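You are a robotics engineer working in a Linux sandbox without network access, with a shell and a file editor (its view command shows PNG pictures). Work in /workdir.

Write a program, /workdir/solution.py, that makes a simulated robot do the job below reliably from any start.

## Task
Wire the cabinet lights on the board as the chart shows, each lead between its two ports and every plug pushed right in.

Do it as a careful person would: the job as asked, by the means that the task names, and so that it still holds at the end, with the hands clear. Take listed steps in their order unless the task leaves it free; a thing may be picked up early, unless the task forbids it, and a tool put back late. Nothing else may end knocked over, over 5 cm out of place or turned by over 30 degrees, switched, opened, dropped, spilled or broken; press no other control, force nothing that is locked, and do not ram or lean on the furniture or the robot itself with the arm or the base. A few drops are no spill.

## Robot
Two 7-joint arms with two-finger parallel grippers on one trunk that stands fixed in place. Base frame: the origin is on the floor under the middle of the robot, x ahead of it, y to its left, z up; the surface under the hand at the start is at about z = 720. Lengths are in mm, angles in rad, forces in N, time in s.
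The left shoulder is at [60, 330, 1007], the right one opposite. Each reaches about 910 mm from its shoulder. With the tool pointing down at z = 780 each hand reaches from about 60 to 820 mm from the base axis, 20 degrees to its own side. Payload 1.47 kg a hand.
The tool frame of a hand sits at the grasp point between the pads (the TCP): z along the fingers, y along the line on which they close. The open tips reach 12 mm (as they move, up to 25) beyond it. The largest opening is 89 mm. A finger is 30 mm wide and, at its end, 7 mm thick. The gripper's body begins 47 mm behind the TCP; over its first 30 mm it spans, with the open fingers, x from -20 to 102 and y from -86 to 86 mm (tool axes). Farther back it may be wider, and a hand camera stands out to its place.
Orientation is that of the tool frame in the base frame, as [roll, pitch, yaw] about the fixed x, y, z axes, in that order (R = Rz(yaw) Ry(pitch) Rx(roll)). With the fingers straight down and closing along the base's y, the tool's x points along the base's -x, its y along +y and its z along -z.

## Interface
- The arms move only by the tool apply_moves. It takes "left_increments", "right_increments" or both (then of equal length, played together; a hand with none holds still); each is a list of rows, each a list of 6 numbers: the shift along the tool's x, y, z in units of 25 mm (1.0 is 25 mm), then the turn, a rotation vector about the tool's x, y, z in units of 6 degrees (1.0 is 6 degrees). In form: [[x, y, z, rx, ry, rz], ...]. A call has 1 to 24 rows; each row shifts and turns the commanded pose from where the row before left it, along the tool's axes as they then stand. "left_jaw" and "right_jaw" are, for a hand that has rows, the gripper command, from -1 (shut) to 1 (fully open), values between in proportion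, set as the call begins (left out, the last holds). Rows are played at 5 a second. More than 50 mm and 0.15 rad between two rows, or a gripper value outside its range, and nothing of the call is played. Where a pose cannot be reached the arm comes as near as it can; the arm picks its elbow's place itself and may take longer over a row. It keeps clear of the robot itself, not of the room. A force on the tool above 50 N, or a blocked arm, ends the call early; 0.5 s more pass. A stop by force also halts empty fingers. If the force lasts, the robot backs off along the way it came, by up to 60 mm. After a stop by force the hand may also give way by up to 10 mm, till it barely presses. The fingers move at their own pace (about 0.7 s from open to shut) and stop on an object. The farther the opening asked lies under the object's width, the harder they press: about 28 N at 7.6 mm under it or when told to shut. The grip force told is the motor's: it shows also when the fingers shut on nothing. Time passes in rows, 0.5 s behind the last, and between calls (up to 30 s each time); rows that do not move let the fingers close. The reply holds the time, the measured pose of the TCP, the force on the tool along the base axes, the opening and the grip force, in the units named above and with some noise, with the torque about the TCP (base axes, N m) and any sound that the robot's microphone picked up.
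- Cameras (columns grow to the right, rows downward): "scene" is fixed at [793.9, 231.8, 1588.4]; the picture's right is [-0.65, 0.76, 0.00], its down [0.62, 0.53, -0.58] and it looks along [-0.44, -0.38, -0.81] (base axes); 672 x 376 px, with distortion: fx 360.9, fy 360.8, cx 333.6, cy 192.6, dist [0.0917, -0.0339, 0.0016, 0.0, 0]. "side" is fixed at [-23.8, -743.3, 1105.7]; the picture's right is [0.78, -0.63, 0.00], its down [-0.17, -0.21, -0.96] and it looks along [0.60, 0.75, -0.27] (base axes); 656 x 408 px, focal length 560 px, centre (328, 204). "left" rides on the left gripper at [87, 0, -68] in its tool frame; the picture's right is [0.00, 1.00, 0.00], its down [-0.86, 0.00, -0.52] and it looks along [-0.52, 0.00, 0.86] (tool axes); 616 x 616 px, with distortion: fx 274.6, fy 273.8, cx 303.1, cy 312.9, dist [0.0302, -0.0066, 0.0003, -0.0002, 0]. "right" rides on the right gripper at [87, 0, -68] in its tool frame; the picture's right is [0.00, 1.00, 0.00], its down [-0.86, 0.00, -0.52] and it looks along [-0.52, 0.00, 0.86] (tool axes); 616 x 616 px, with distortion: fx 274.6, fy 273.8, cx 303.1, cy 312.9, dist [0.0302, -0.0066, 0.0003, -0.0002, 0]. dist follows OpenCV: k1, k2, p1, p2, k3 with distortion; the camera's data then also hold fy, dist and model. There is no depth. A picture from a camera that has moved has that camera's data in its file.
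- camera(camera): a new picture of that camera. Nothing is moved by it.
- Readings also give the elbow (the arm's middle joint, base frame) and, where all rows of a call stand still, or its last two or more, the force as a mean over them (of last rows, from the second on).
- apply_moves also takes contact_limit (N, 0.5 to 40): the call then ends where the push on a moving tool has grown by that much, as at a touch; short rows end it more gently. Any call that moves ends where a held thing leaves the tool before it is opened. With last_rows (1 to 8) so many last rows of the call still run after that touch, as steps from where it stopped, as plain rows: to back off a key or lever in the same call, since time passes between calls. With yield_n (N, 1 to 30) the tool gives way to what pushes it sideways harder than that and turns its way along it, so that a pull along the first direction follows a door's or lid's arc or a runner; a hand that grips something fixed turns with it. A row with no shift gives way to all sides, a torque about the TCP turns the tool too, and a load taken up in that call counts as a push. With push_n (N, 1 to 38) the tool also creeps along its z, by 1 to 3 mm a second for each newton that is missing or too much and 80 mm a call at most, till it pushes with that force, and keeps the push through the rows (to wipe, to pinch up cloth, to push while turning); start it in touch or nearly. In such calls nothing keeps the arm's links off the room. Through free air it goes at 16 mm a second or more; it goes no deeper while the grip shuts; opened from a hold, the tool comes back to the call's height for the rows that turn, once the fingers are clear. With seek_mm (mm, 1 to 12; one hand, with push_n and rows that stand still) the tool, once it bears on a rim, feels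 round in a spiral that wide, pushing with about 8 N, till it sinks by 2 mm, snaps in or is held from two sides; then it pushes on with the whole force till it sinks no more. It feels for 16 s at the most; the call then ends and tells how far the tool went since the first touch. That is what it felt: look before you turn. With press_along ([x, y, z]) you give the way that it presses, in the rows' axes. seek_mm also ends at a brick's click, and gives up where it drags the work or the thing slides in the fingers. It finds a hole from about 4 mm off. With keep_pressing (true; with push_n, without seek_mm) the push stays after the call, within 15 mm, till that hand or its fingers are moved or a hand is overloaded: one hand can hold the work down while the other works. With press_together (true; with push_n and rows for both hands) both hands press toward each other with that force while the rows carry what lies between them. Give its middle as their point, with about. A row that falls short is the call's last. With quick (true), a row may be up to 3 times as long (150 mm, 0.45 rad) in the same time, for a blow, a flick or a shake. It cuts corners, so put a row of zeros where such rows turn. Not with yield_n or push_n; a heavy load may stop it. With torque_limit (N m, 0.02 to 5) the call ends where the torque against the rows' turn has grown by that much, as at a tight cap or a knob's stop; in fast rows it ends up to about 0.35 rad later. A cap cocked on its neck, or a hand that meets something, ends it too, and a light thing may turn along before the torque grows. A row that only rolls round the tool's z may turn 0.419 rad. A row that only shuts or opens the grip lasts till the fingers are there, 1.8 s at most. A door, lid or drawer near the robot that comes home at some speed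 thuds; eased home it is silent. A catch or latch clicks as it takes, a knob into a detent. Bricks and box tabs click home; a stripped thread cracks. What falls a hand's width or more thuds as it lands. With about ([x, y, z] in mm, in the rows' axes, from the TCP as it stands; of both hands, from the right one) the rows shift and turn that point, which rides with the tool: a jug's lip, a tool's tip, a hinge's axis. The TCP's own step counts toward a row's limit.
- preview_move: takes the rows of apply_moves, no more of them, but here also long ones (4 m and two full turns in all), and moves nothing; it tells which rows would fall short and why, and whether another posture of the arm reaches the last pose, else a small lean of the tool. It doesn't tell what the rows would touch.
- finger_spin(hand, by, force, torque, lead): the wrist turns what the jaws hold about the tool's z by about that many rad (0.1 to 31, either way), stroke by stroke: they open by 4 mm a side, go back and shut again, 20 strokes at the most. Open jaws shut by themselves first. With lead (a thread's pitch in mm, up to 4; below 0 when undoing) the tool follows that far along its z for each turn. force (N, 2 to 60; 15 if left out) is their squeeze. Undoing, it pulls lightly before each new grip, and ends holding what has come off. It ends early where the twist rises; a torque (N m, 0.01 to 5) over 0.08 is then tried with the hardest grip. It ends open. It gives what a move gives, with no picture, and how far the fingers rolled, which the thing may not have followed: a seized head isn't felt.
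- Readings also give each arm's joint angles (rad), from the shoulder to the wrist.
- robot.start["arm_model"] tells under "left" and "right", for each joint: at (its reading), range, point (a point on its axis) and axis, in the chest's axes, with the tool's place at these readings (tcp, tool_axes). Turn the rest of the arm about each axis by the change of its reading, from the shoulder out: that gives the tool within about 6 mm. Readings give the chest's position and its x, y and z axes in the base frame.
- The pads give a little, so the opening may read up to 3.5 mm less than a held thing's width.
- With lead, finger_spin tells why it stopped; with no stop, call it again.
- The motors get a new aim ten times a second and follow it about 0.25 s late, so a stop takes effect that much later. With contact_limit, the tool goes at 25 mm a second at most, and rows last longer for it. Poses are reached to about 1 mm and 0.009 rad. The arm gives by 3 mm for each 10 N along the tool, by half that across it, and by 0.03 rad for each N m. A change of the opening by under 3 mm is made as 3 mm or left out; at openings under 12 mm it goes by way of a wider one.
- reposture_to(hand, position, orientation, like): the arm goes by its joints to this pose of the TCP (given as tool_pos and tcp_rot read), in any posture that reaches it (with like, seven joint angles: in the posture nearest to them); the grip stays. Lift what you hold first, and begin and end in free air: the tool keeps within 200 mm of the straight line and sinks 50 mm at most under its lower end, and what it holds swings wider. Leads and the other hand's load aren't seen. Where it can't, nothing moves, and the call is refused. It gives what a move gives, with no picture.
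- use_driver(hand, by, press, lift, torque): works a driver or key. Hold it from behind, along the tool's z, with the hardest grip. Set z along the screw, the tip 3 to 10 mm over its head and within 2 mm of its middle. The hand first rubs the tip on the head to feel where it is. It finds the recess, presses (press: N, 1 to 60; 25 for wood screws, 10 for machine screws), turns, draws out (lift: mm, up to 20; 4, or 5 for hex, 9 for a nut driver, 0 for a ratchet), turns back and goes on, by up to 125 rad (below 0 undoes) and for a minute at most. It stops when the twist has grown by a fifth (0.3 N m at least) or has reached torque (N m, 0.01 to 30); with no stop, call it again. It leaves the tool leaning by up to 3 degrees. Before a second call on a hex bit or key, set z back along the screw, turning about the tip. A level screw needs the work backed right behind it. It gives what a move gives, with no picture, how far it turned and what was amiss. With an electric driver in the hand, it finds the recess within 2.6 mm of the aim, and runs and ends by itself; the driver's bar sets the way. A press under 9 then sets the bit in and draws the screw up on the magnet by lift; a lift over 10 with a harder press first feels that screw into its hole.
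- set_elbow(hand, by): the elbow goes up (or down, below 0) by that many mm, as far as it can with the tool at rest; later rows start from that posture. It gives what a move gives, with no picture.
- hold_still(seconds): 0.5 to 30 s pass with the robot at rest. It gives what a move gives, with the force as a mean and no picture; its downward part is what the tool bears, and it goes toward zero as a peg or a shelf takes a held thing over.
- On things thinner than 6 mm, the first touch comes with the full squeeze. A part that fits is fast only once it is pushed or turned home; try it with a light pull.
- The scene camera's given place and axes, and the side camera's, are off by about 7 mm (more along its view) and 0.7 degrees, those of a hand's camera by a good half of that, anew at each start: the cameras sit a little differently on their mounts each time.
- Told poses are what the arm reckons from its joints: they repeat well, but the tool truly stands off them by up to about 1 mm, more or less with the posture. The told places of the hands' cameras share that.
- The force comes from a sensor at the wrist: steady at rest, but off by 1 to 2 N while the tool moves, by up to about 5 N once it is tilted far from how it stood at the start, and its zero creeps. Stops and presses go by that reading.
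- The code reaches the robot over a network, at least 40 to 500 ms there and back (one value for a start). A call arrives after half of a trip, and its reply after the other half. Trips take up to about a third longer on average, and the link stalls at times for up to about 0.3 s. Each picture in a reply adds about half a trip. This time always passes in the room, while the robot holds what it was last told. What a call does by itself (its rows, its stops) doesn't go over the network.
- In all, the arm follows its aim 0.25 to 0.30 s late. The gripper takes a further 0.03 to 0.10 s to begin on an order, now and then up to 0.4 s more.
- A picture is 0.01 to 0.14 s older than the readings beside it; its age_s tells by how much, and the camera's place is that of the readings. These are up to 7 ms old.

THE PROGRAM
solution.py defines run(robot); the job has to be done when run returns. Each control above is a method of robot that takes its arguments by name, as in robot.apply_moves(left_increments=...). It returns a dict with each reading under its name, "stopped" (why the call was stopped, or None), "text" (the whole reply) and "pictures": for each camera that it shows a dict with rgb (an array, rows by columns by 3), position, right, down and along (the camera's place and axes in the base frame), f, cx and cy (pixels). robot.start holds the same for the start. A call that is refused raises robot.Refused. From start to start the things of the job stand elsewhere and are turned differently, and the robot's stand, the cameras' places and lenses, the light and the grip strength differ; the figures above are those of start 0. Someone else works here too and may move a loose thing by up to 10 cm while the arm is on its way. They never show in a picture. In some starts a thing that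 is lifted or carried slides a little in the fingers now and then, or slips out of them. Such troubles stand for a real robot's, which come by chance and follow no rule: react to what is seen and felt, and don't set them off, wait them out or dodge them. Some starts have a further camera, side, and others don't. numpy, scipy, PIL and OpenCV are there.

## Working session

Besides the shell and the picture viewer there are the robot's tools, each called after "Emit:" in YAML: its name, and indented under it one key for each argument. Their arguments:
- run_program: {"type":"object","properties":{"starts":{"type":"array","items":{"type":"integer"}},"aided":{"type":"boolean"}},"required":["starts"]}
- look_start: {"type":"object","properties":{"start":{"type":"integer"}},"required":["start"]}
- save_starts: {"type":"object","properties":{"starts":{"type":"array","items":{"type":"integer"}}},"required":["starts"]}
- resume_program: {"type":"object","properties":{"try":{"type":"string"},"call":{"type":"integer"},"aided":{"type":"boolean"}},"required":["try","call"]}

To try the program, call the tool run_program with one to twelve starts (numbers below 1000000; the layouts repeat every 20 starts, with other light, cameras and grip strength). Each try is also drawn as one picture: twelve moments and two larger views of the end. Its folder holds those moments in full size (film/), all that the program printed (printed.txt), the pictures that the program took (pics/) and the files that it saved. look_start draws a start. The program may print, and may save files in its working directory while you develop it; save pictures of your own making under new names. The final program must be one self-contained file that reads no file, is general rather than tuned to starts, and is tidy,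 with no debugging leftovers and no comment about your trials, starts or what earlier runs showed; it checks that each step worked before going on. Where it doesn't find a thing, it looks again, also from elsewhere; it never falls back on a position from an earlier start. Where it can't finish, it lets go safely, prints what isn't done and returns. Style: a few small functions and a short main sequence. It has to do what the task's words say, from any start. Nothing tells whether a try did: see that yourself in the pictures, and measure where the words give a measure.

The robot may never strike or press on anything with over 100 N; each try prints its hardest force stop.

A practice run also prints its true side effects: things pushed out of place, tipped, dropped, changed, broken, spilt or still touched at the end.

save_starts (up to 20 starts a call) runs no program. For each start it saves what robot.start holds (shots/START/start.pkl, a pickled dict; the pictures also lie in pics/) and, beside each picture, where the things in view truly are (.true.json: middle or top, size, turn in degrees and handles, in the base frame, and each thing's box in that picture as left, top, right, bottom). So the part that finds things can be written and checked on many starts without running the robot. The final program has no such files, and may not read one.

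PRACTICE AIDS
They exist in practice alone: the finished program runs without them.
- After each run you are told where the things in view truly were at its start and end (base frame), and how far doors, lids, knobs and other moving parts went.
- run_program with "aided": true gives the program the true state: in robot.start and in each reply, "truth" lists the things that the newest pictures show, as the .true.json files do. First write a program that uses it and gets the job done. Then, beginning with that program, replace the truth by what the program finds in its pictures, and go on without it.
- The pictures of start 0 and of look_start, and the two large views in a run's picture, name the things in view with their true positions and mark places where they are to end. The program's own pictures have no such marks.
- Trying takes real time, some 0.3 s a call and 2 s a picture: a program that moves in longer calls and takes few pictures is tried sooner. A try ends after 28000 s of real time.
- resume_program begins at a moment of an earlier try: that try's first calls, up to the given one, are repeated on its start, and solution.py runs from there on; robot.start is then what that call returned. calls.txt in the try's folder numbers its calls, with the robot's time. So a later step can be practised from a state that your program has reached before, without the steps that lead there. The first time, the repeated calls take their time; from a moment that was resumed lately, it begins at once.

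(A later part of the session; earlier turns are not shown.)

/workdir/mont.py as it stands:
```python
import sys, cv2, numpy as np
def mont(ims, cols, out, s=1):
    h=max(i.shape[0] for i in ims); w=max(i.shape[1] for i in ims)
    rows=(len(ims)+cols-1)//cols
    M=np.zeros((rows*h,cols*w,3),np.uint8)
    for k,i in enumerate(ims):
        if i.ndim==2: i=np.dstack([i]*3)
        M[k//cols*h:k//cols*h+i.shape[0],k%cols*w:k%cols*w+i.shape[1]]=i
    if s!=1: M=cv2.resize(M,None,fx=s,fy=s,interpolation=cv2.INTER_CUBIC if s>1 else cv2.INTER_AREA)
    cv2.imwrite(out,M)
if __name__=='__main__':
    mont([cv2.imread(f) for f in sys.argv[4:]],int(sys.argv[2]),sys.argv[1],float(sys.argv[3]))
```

Emit:
run_program:
  starts: [0]
  aided: true

```text
start 0: the program ran to its end; ended at 48 s after 45 calls; force stops 0; side effects: none; picture: runs/002_start0/film.png
truly, at the start (base frame, mm): red lead middle [420.0, 201.0, 735.0]; red plug middle [492.0, 237.0, 738.0], turned -89.0 degrees; red plug middle [493.0, 167.0, 738.0], turned -89.0 degrees; yellow lead middle [422.0, 91.0, 735.0]; yellow plug middle [494.0, 127.0, 738.0], turned -89.0 degrees; yellow plug middle [495.0, 57.0, 738.0], turned -89.0 degrees; blue lead middle [396.0, -300.0, 735.0]; blue plug middle [501.0, -223.0, 738.0], turned -89.0 degrees; blue plug middle [503.0, -373.0, 738.0], turned -89.0 degrees; green lead middle [410.0, -140.0, 735.0]; green plug middle [498.0, -93.0, 738.0], turned -89.0 degrees; green plug middle [500.0, -183.0, 738.0], turned -89.0 degrees; black lead middle [424.0, -19.0, 735.0]; black plug middle [496.0, 17.0, 738.0], turned -89.0 degrees; black plug middle [497.0, -53.0, 738.0], turned -89.0 degrees; lighting board middle [470.0, -69.0, 767.0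], turned -89.0 degrees
truly, at the end (base frame, mm): red lead middle [420.0, 201.0, 735.0]; red plug middle [492.0, 237.0, 738.0], turned -89.0 degrees; red plug middle [493.0, 167.0, 738.0], turned -89.0 degrees; yellow lead middle [422.0, 91.0, 735.0]; yellow plug middle [494.0, 127.0, 738.0], turned -89.0 degrees; yellow plug middle [495.0, 57.0, 738.0], turned -89.0 degrees; blue lead middle [396.0, -300.0, 735.0]; blue plug middle [501.0, -223.0, 738.0], turned -89.0 degrees; blue plug middle [503.0, -373.0, 738.0], turned -89.0 degrees; green lead middle [410.0, -140.0, 735.0]; green plug middle [498.0, -93.0, 738.0], turned -89.0 degrees; green plug middle [500.0, -183.0, 738.0], turned -89.0 degrees; black lead middle [424.0, -19.0, 735.0]; black plug middle [496.0, 17.0, 738.0], turned -89.0 degrees; black plug middle [497.0, -53.0, 738.0], turned -89.0 degrees; lighting board middle [470.0, -69.0, 767.0], turned -89.0 degrees
.377, -2.416]
right_elbow: [73.0, -465.9, 1270.9]
left joints allow a turn about the tool's z of: [0.175, -6.109]
chest position: [-0.0, -0.0, 1007.0]
chest axes: [[1.0, 0.0001, 0.0], [-0.0001, 1.0, 0.0], [0.0, 0.0, 1.0]]
go right [ 525.1 -358.1  830. ] err [ 0.4  0.9 -0.4] [-0.002 -0.     0.002] F [0.  0.  0.3] gap 88.8 None 4.3 []
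go right [ 523.8 -288.1  830. ] err [-0.3 -0.9  0.8] [-0.005 -0.     0.   ] F [ 0.  -0.2  0.3] gap 88.8 None 6.0 []
go right [ 522.6 -218.1  830. ] err [ 0.4 -0.3  0.1] [ 0.007 -0.002 -0.002] F [ 0.2 -0.5  0. ] gap 88.8 None 7.7 []
go right [ 521.4 -148.1  830. ] err [ 0.4 -0.1 -0.5] [-0.002  0.003 -0.002] F [-0.1 -0.3 -0.3] gap 88.8 None 9.5 []
go right [520.2 -78.1 830. ] err [-0.9  0.1  0.2] [0.    0.003 0.   ] F [ 0.  -0.6  0. ] gap 88.8 None 11.1 []
go right [518.9  -8.1 830. ] err [ 0.5 -0.2  0. ] [ 0.001 -0.003  0.002] F [ 0.5 -0.4  0.2] gap 88.8 None 12.9 []
taken dict_keys(['stopped', 'text', 'taken', 'truth', 'pictures'])
go right [518.9  -8.1 800. ] err [-0.   0.6  0.4] [-0.001 -0.001 -0.   ] F [-1.2 -1.1  0.1] gap 88.8 None 14.5 []
go right [ 520.7 -108.1  800. ] err [-0.7 -0.7 -0.6] [-0.001 -0.001  0.003] F [-1.  -0.4  0.1] gap 88.8 None 16.4 []
go right [ 522.4 -208.1  800. ] err [-0.   0.8  0.2] [0.005 0.003 0.002] F [-0.6 -0.7  0. ] gap 88.8 None 18.3 []
go right [ 524.2 -308.1  800. ] err [-0.5  0.1  0.9] [-0.005 -0.004  0.   ] F [-1.3 -0.3 -0.3] gap 88.8 None 20.2 []
0.5 66.8 [ 523.9 -308.2  800.9]
0 44.7 [ 523.9 -308.2  800.9]
-0.5 22.1 [ 523.9 -308.2  800.9]
-0.7 12.8 [ 523.9 -308.2  800.9]
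-1 0.0 [ 523.9 -308.2  800.9]
go right [ 475.2 -369.  1000. ] err [-0.5 -0.6 -0.2] [0.007 0.002 0.002] F [ 0.  -0.4  0. ] gap 88.8 None 32.6 []
go left [514.9 221.8 830. ] err [ 1.3  1.1 -0.2] [-0.002 -0.     0.005] F [0.  0.2 0.3] gap 88.8 None 34.8 []
go left [516.2 151.8 830. ] err [-0.6 -0.4  0.2] [-0.001 -0.002  0.005] F [ 0.   0.1 -0.2] gap 88.8 None 36.5 []
go left [517.4  81.8 830. ] err [-0.7 -0.  -0.6] [-0.001 -0.001 -0.002] F [0.3 0.  0.2] gap 88.8 None 38.2 []
go left [518.6  11.9 830. ] err [-0.1  0.1 -0.2] [-0.001 -0.001  0.   ] F [ 0.4 -0.4  0. ] gap 88.8 None 39.8 []
go left [519.8 -58.1 830. ] err [ 0.1 -0.1 -0.5] [ 0.008  0.003 -0.002] F [ 0.4 -0.1  0. ] gap 88.8 None 41.5 []
go left [ 521.  -128.1  830. ] err [-0.   0.1  0.7] [-0.002 -0.    -0.002] F [ 0.  -0.2  0.1] gap 88.8 None 43.2 []
go left [ 465.6  181.  1000. ] err [-1.3 -1.  -0.9] [-0.004 -0.002 -0.002] F [-0.1  0.   0. ] gap 88.8 None 47.5 []
```

```bash
cd /workdir; ls runs/002_start0 runs/002_start0/pics; head -30 runs/002_start0/printed.txt; cat runs/002_start0/calls.txt | head; P=runs/002_start0/pics; python3 mont.py v/a.png 3 1 $(ls $P/*right.png | sed -n 2,7p);  python3 mont.py v/b.png 3 1 $(ls $P/*right.png | sed -n 8,16p); python3 mont.py v/c.png 3 1 $(ls $P/*left.png | sed -n 2,7p)
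```

```text
runs/002_start0:
L0.pkl
L1.pkl
L2.pkl
L3.pkl
L4.pkl
L5.pkl
R0.pkl
R1.pkl
R10.pkl
R11.pkl
R12.pkl
R13.pkl
R14.pkl
R2.pkl
R3.pkl
R4.pkl
R5.pkl
R6.pkl
R7.pkl
R8.pkl
R9.pkl
calls.txt
film
film.png
pics
printed.txt
solution.py

runs/002_start0/pics:
000_left.json
000_left.png
000_right.json
000_right.png
000_scene.json
000_scene.png
000_side.json
000_side.png
003_right.json
003_right.png
006_right.json
006_right.png
008_right.json
008_right.png
010_right.json
010_right.png
013_right.json
013_right.png
015_right.json
015_right.png
017_right.json
017_right.png
020_right.json
020_right.png
022_right.json
022_right.png
024_right.json
024_right.png
027_right.json
027_right.png
029_right.json
029_right.png
031_right.json
031_right.png
034_right.json
034_right.png
036_right.json
036_right.png
040_left.json
040_left.png
042_left.json
042_left.png
044_left.json
044_left.png
047_left.json
047_left.png
049_left.json
049_left.png
051_left.json
051_left.png
<class 'list'> [{'name': 'red lead', 'centre': [420.0, 201.0, 735.0], 'corners': [[394.0, 176.0, 734.0], [472.0, 166.0, 738.0], [471.0, 236.0, 738.0], [391.0, 226.0, 734.0]], 'top_z': 738.0}, {'name': 'red plug', 'centre': [492.0, 237.0, 738.0], 'size': [12.0, 12.0, 46.0], 'yaw': -89.0, 'tilt': 90, 'foot_top_z': [732.0, 744.0]}]
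go left [ 464.2  260.9 1000. ] err [-0.4 -0.2 -0.1] [-0.002  0.002 -0.005] F [-0.1 -0.1 -0.3] gap 88.8 None 1.5 []
clock: 1.5
left_tool_pos: [463.8, 260.7, 999.9]
left_tcp_rot: [-3.14, -0.002, -3.129]
left_wrist_force: [-0.1, -0.1, -0.3]
left_moment: [0.02, -0.02, 0.01]
left_finger_gap: 88.8
left_gripper_force: 0.0
left_joint angles: [0.585, -0.239, -0.38, 2.176, -0.093, 1.189, -2.88]
left_elbow: [53.0, 357.9, 1303.0]
right_tool_pos: [413.6, -208.2, 1028.1]
right_tcp_rot: [3.142, 0.0, 3.14]
right_wrist_force: [-0.1, 0.1, 0.3]
right_moment: [-0.01, -0.02, 0.0]
right_finger_gap: 88.8
right_gripper_force: 0.0
right_joint angles: [1.382, -0.581, -0.834, 2.199, -0.428, 1.377, -2.416]
right_elbow: [73.0, -465.9, 1270.9]
left joints allow a turn about the tool's z of: [0.175, -6.109]
chest position: [-0.0, -0.0, 1007.0]
chest axes: [[1.0, 0.0001, 0.0], [-0.0001, 1.0, 0.0], [0.0, 0.0, 1.0]]
go right [ 525.1 -358.1  830. ] err [ 0.4  0.9 -0.4] [-0.002 -0.     0.002] F [0.  0.  0.3] gap 88.8 None 4.3 []
go right [ 523.8 -288.1  830. ] err [-0.3 -0.9  0.8] [-0.005 -0.     0.   ] F [ 0.  -0.2  0.3] gap 88.8 None 6.0 []
go right [ 522.6 -218.1  830. ] err [ 0.4 -0.3  0.1] [ 0.007 -0.002 -0.002] F [ 0.2 -0.5  0. ] gap 88.8 None 7.7 []
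go right [ 521.4 -148.1  830. ] err [ 0.4 -0.1 -0.5] [-0.002  0.003 -0.002] F [-0.1 -0.3 -0.3] gap 88.8 None 9.5 []
go right [520.2 -78.1 830. ] err [-0.9  0.1  0.2] [0.    0.003 0.   ] F [ 0.  -0.6  0. ] gap 88.8 None 11.1 []
go right [518.9  -8.1 830. ] err [ 0.5 -0.2  0. ] [ 0.001 -0.003  0.002] F [ 0.5 -0.4  0.2] gap 88.8 None 12.9 []
taken dict_keys(['stopped', 'text', 'taken', 'truth', 'pictures'])
go right [518.9  -8.1 800. ] err [-0.   0.6  0.4] [-0.001 -0.001 -0.   ] F [-1.2 -1.1  0.1] gap 88.8 None 14.5 []
1 1.5 s apply_moves
2 4.3 s apply_moves
3 4.5 s camera
4 6.0 s apply_moves
5 6.2 s camera
6 7.7 s apply_moves
7 8.0 s camera
8 9.5 s apply_moves
9 9.7 s camera
10 11.1 s apply_moves
```

View /workdir/v/a.png

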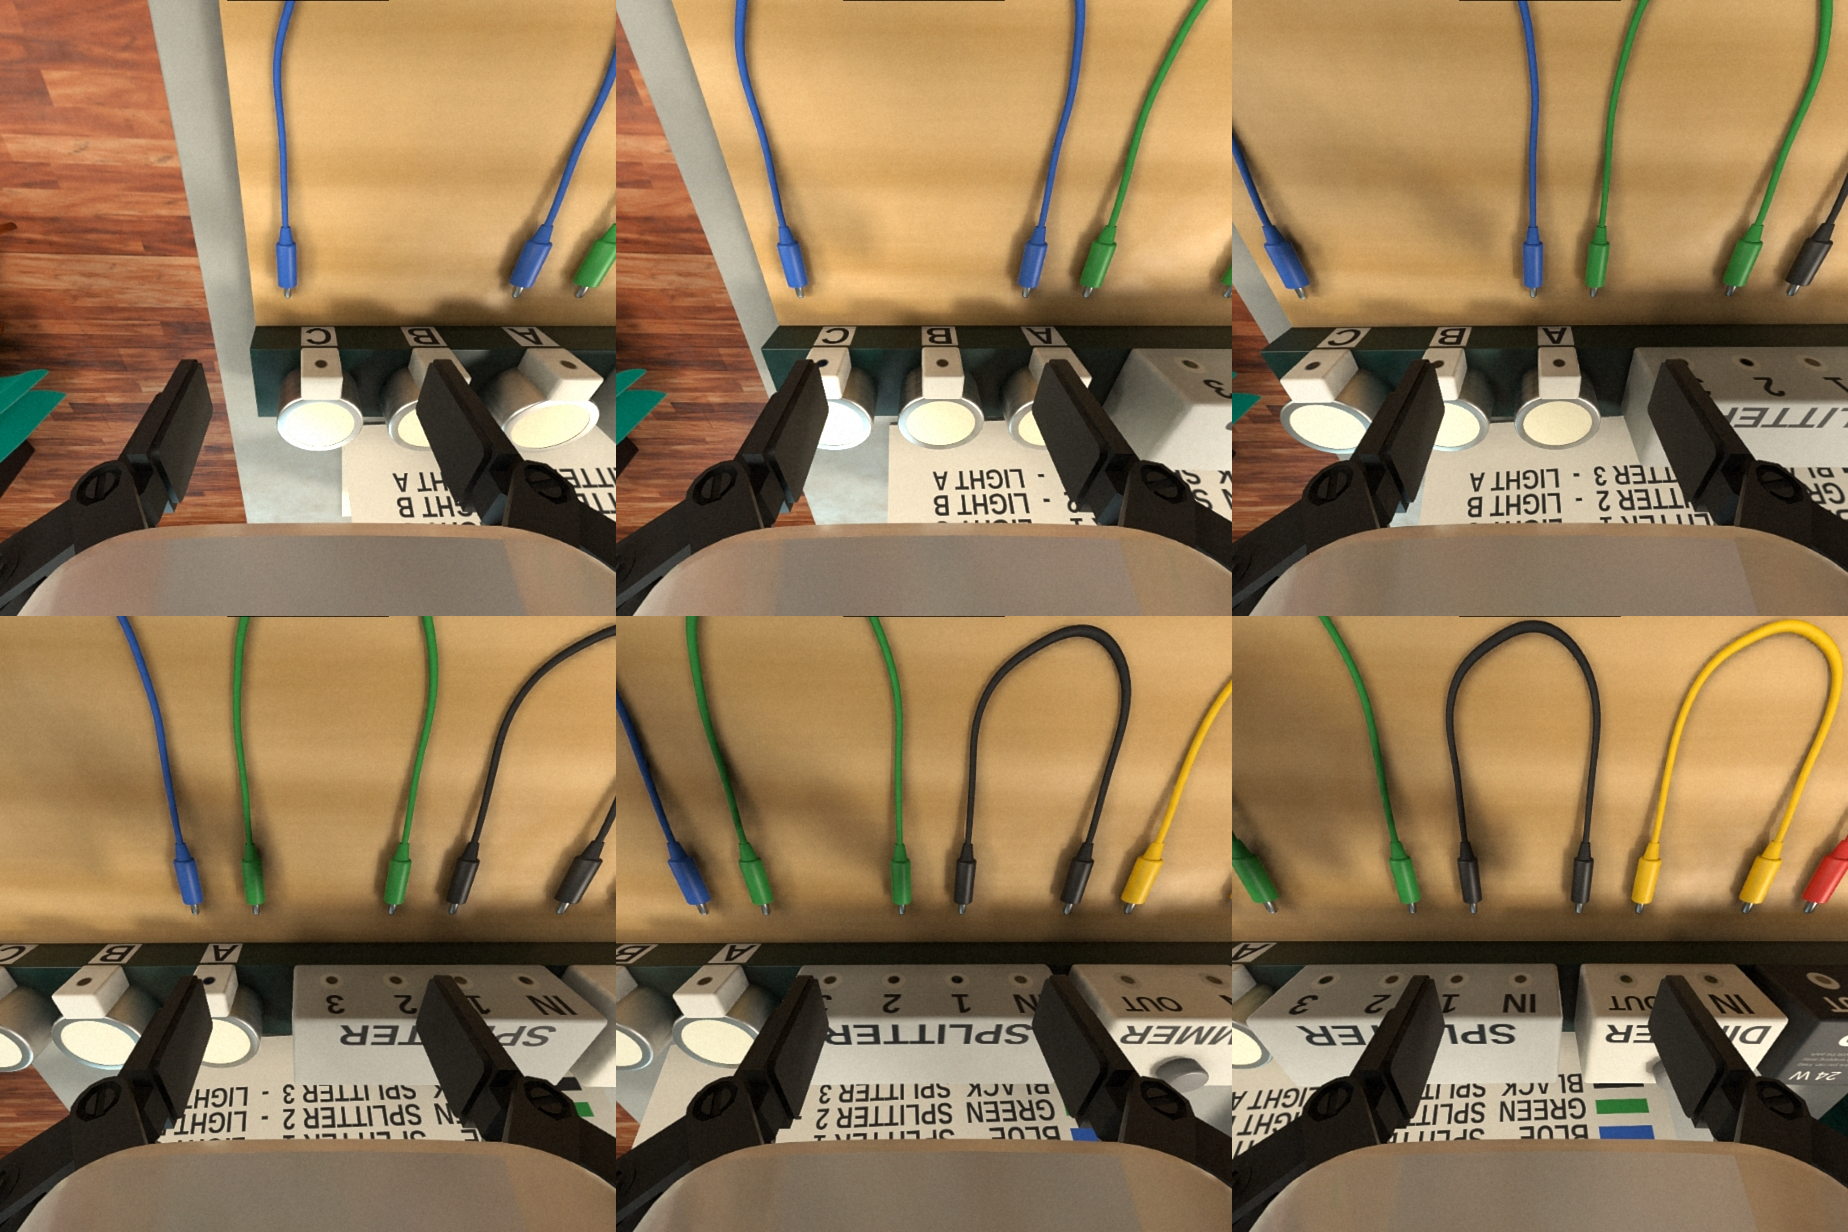

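View /workdir/v/b.png

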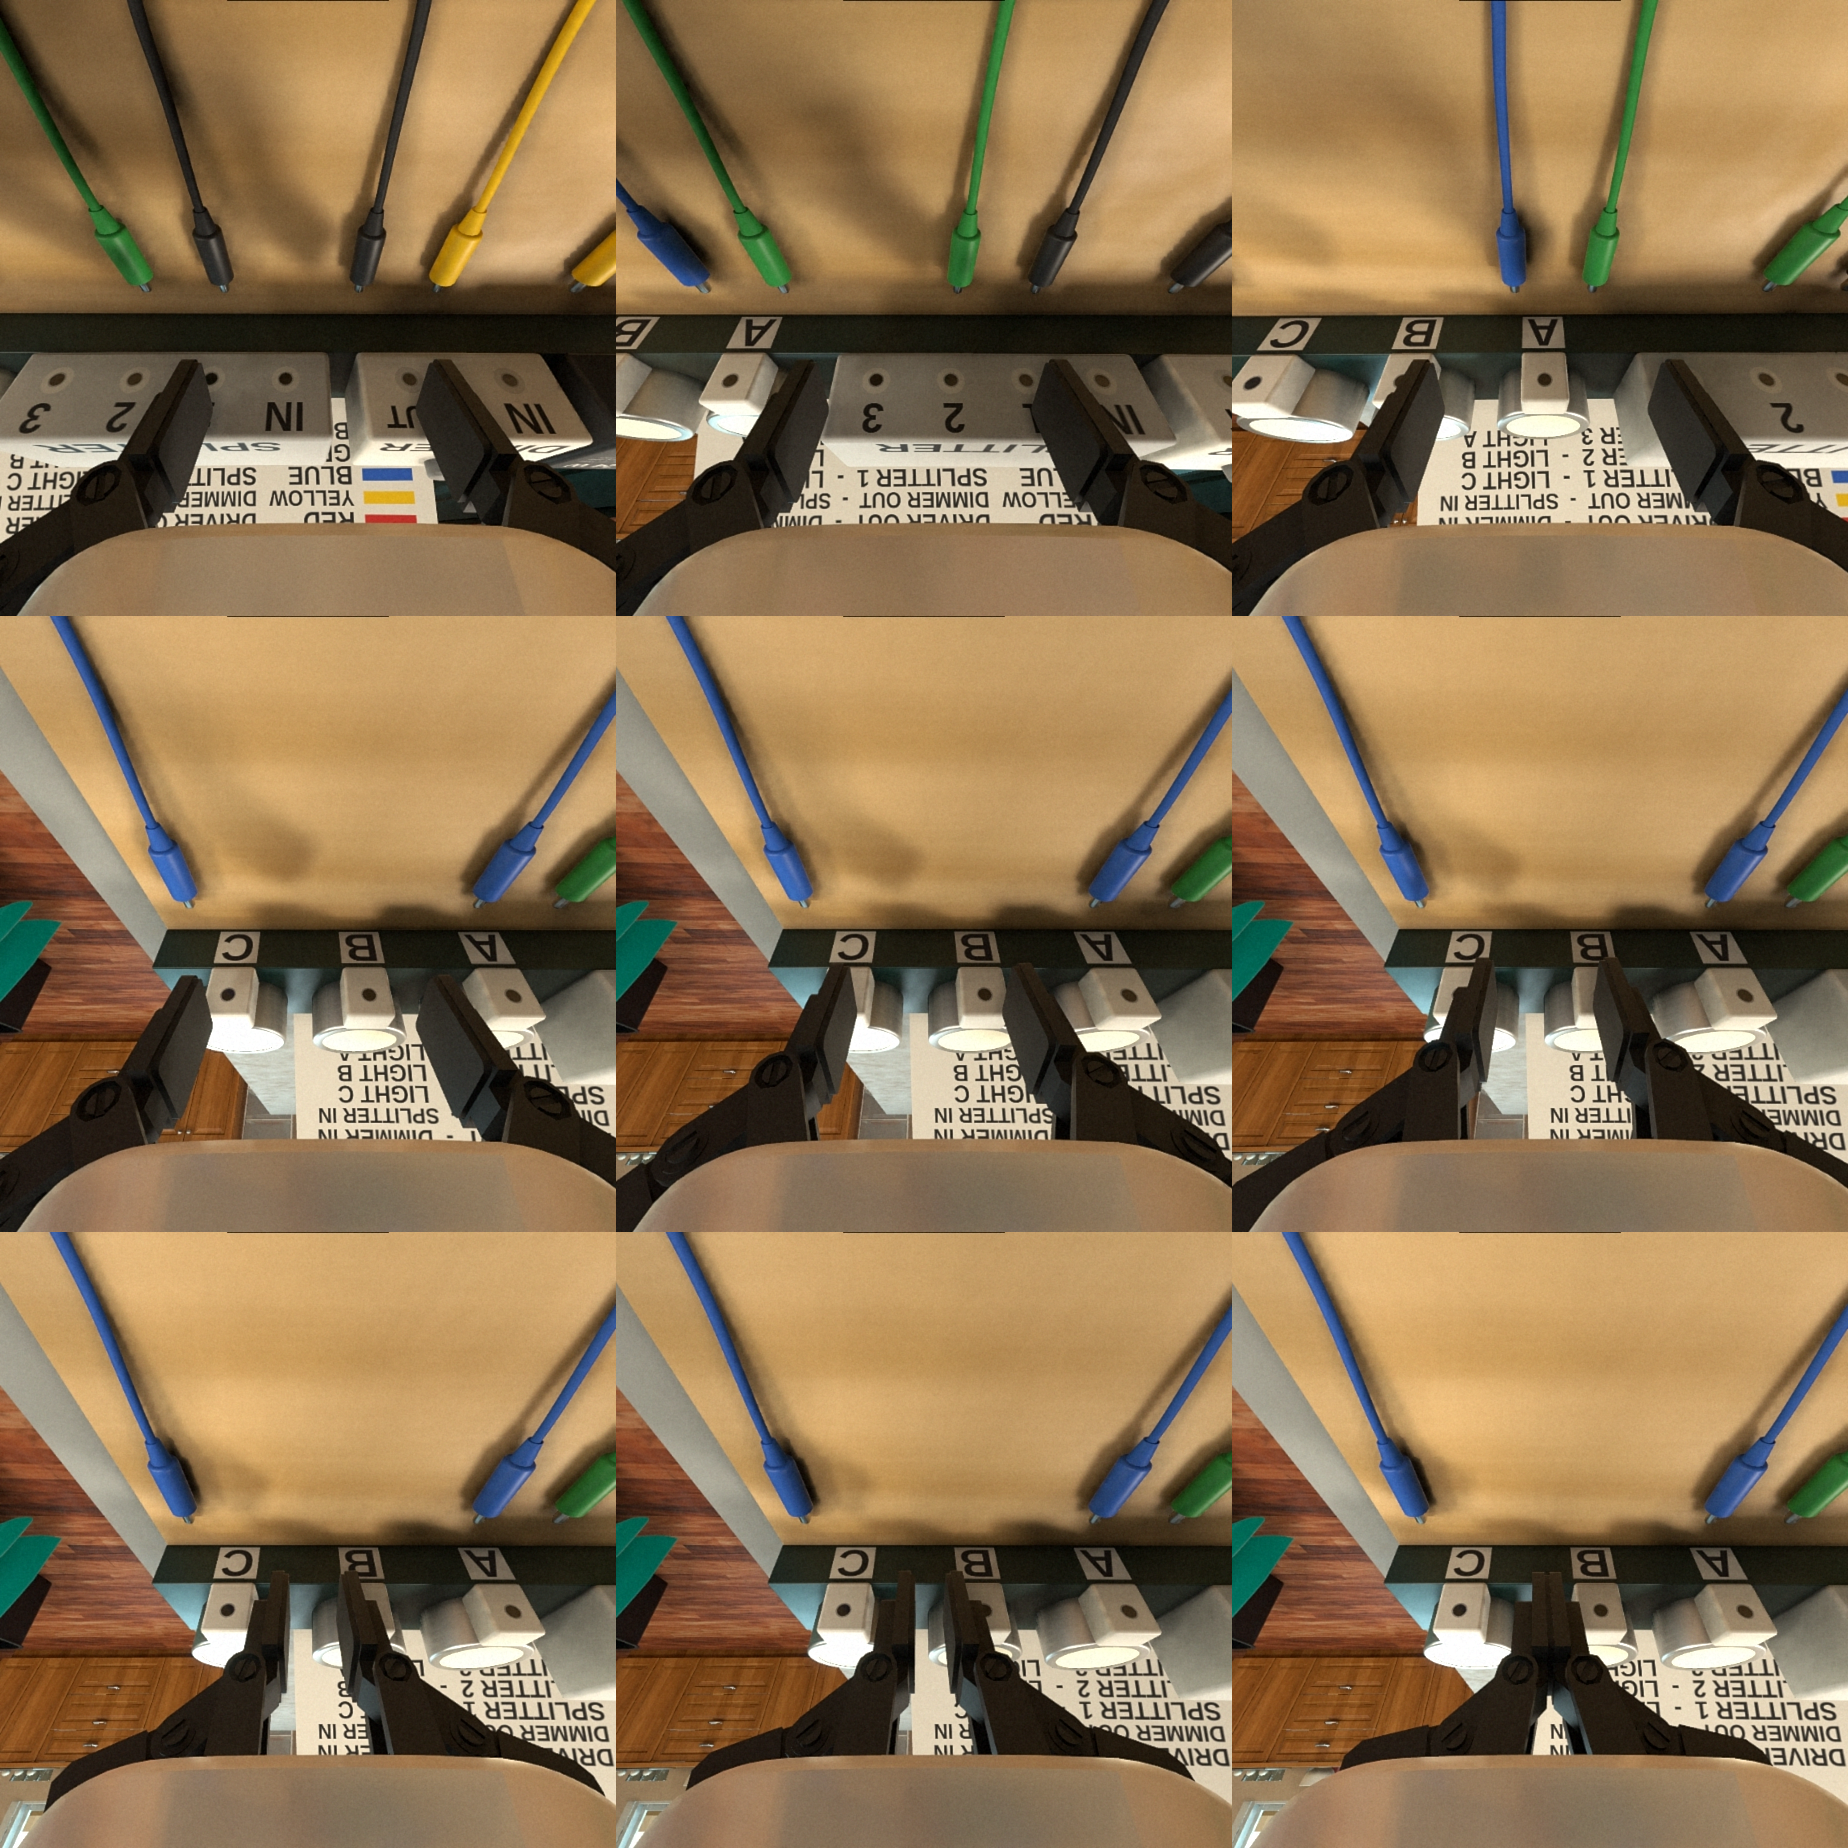

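```bash
cd /workdir; cat > geo.py <<'E'
import numpy as np, cv2, pickle, json, glob
from scipy.spatial.transform import Rotation as Rot
from mont import mont
def rz(a): return Rot.from_euler('z', a).as_matrix()
def load(f):
    c=json.load(open(f.replace('.png','.json'))); c={k:(np.array(v) if isinstance(v,list) else v) for k,v in c.items()}
    c['rgb']=cv2.imread(f)[...,::-1].copy(); return c
def KD(c): return np.array([[c['f'],0,c['cx']],[0,c.get('fy',c['f']),c['cy']],[0,0,1]]), np.array(c.get('dist',np.zeros(5)),float)
def axes(c): return np.array([c['right'],c['down'],c['along']])
def proj(c,P):
    P=np.asarray(P,float); q=(P-c['position'])@axes(c).T
    x,y=q[...,0]/q[...,2],q[...,1]/q[...,2]
    K,(k1,k2,p1,p2,k3)=KD(c); r=x*x+y*y; g=1+k1*r+k2*r*r+k3*r**3
    return np.stack([K[0,0]*(x*g+2*p1*x*y+p2*(r+2*x*x))+K[0,2],K[1,1]*(y*g+p1*(r+2*y*y)+2*p2*x*y)+K[1,2]],-1)
def ray(c,uv):
    K,D=KD(c); n=cv2.undistortPoints(np.array(uv,float).reshape(-1,1,2),K,D).reshape(-1,2)
    return np.c_[n,np.ones(len(n))]@axes(c)
def rect(c,o,u,v,nu,nv):
    P=o+np.arange(nu)[None,:,None]*u+np.arange(nv)[:,None,None]*v
    m=proj(c,P).astype(np.float32)
    return cv2.remap(c['rgb'],m[...,0],m[...,1],cv2.INTER_CUBIC)
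def tri(cs,uvs):
    A=np.zeros((3,3));b=np.zeros(3)
    for c,uv in zip(cs,uvs):
        d=ray(c,uv)[0]; d/=np.linalg.norm(d); M=np.eye(3)-np.outer(d,d); A+=M;b+=M@c['position']
    return np.linalg.solve(A,b)
E
cat > t2.py <<'E'
from geo import *
fs=sorted(glob.glob('runs/002_start0/pics/*right.png'))[1:]
cs=[load(f) for f in fs]
B=rz(np.radians(1)); o=np.array([470,-69,0.])
p=tri([cs[0],cs[1],cs[9]],[(320,364),(835-616,364),(228,995-616)]); print(B.T@(p-o))
p=tri([cs[1],cs[9]],[(941-616,364),(369,995-616)]); print(B.T@(p-o))
p=tri([cs[2],cs[8],cs[7],cs[9]],[(1559-1232,364),(1544-1232,380),(730-616,380),(513,996-616)]); print(B.T@(p-o))
x=(B.T@(p-o))[0]
ims=[]
ls=[load(f) for f in sorted(glob.glob('runs/002_start0/pics/*left.png'))[1:]]
for c in [cs[0],cs[2],cs[4],cs[6],cs[7],ls[0],ls[1],ls[2],ls[3]]:
    ims.append(rect(c,o+B@[x,350,820],B@[0,-.4,0],np.array([0,0,-.4]),1750,230)[...,::-1])
mont(ims,1,'v/a.png')
E
python3 t2.py
```

```text
[  78.42872355 -277.47190978  770.03803993]
[  73.51144755 -207.49579343  774.40929916]
[  74.75054495 -134.99443609  773.47236104]
```

View /workdir/v/a.png

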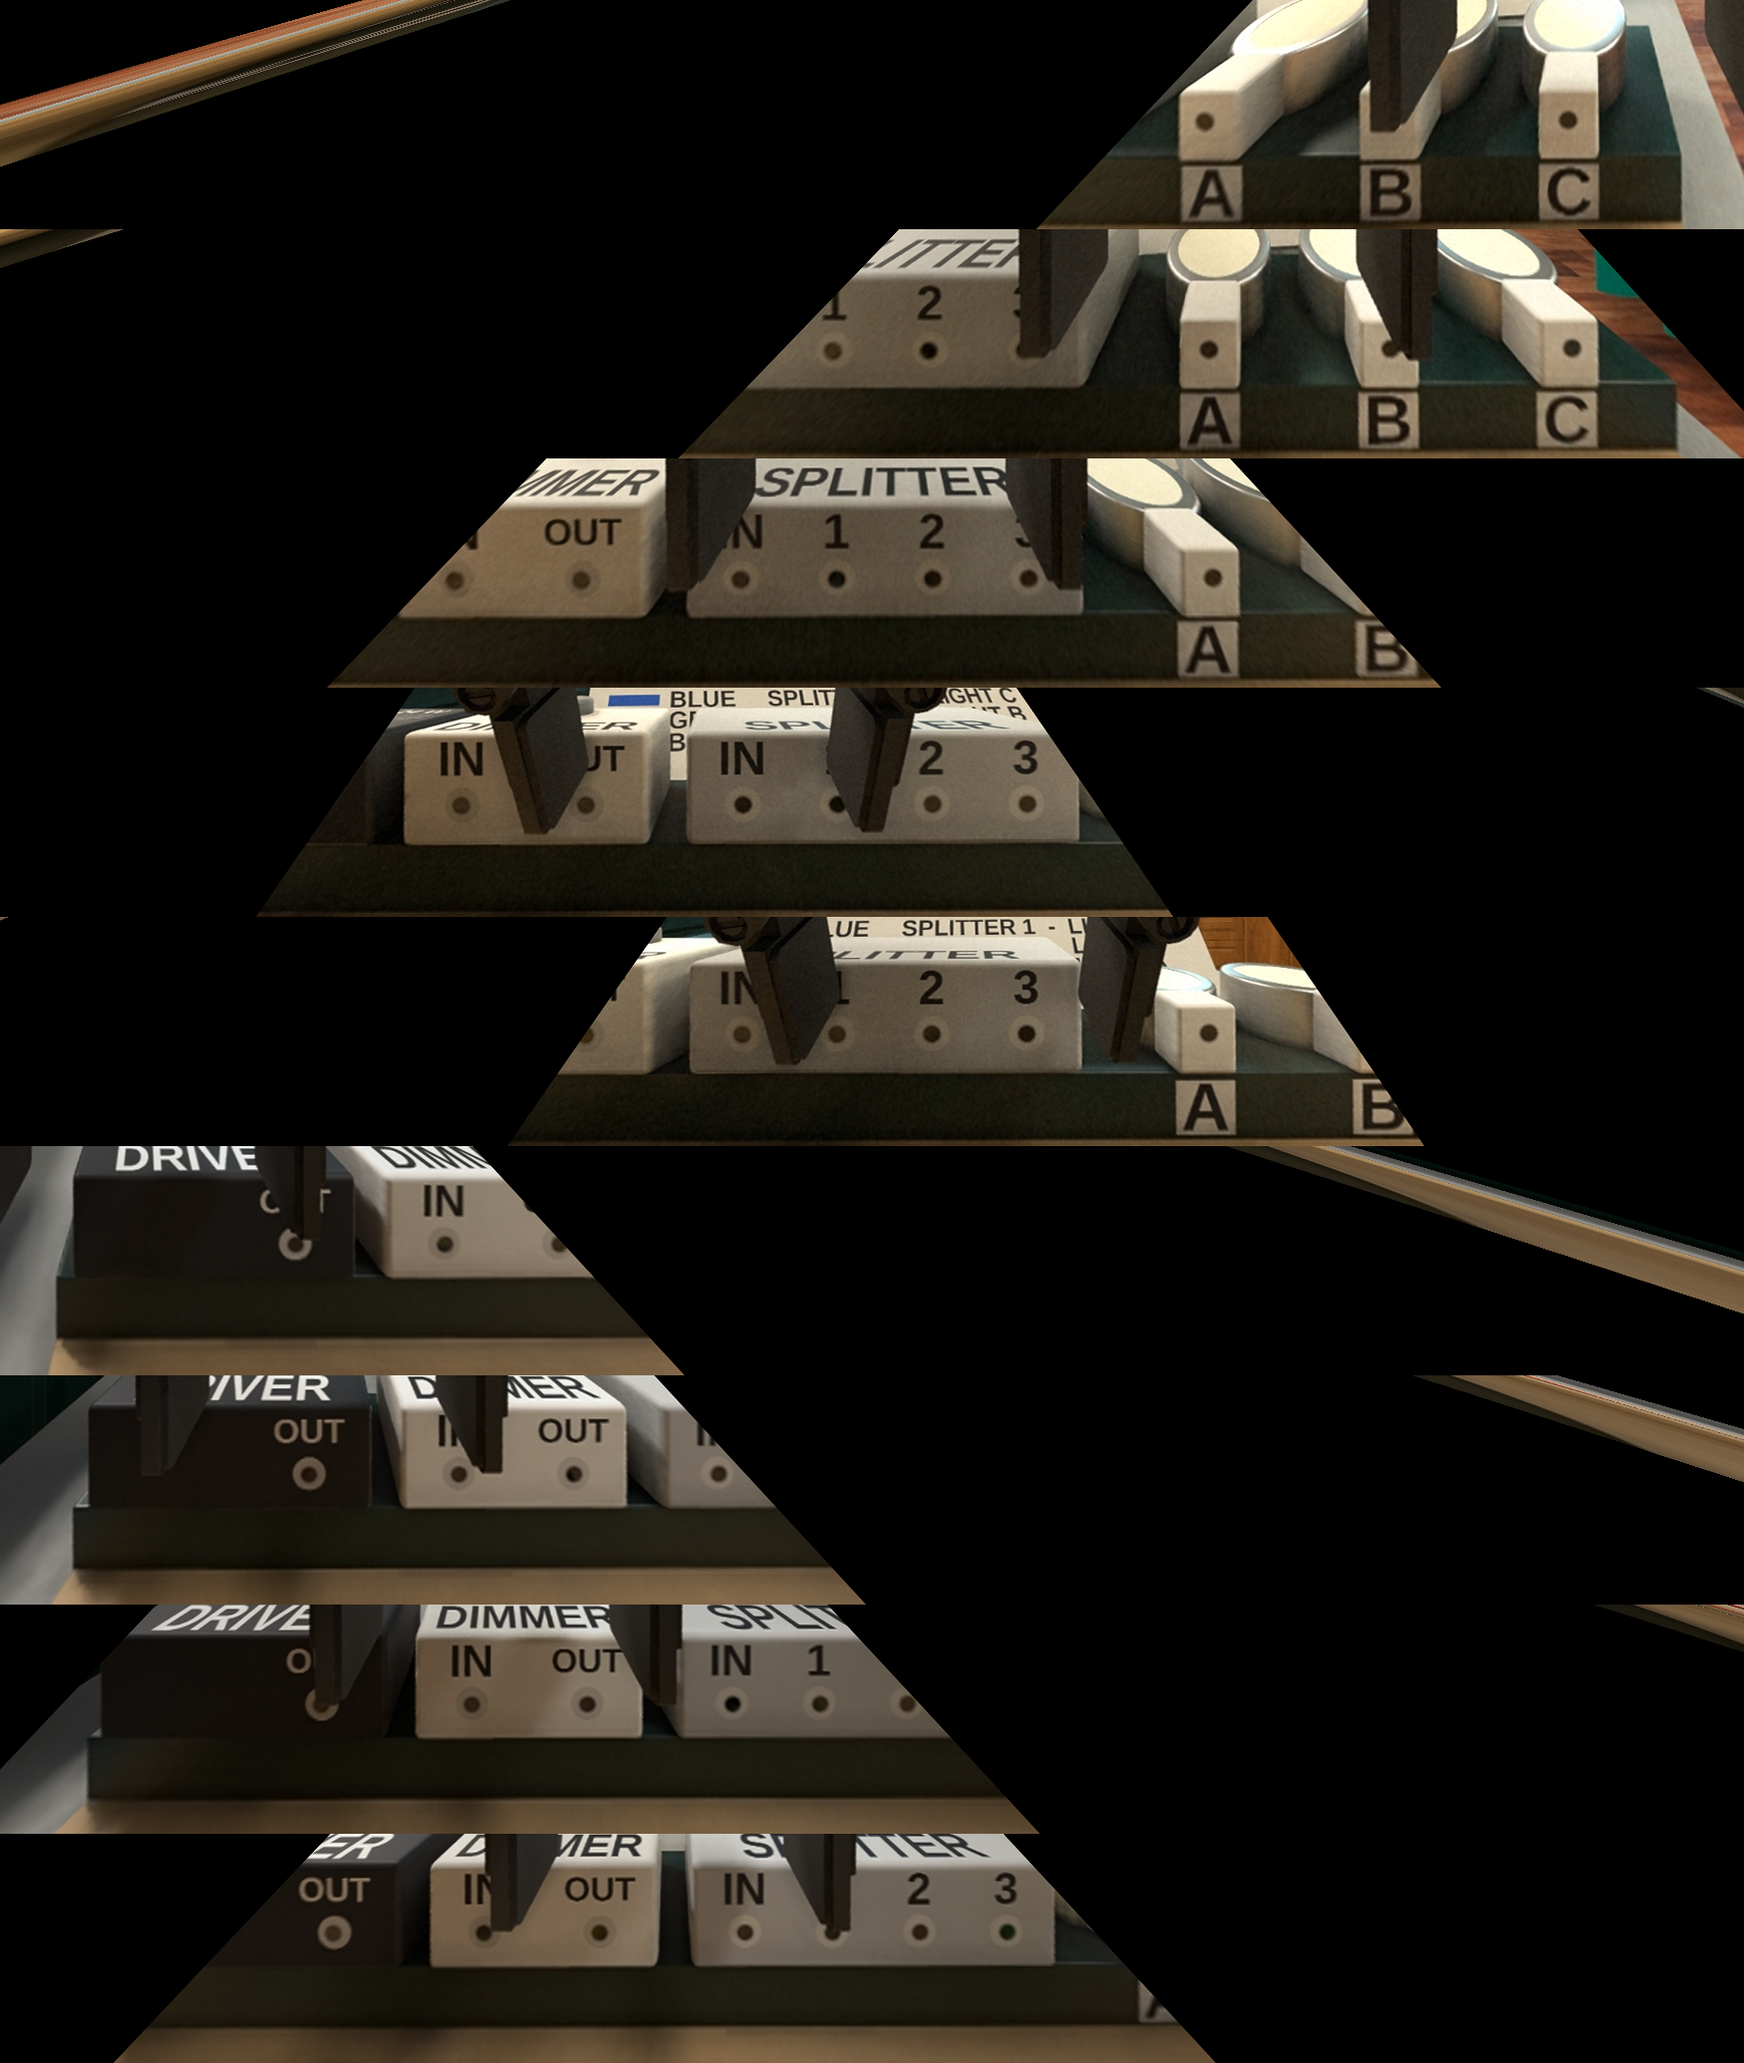

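```bash
cd /workdir; cat >> geo.py <<'E'
def truth(s):
    T={}
    for f in glob.glob(f'shots/{s}/pics/*.true.json'):
        for t in json.load(open(f))['things']: T[(t['name'],tuple(t['centre']))]=t
    T=list(T.values())
    b=[t for t in T if t['name']=='lighting board'][0]
    P=np.array([t['centre'] for t in T if 'plug' in t['name']])
    a=-np.arctan(np.polyfit(P[:,1],P[:,0],1)[0])
    return np.array([*b['centre'][:2],0.]), rz(a), T
E
cat > t3.py <<'E'
from geo import *
ims=[];ims2=[]
for s in range(20):
    d=pickle.load(open(f'shots/{s}/start.pkl','rb')); o,B,T=truth(s)
    a=[rect(d['pictures'][k],o+B@[75,350,830],B@[0,-.8,0],np.array([0,0,-1.]),875,95)[...,::-1] for k in('left','right')]
    ims+=a
    a=[rect(d['pictures'][k],o+B@[100,370,732],B@[0,-1.5,0],B@[-1.5,0,0],493,180)[...,::-1] for k in('left','right')]
    ims2+=a
mont(ims,2,'v/a.png'); mont(ims2,4,'v/b.png')
E
python3 t3.py
```

```text
(no output)
```

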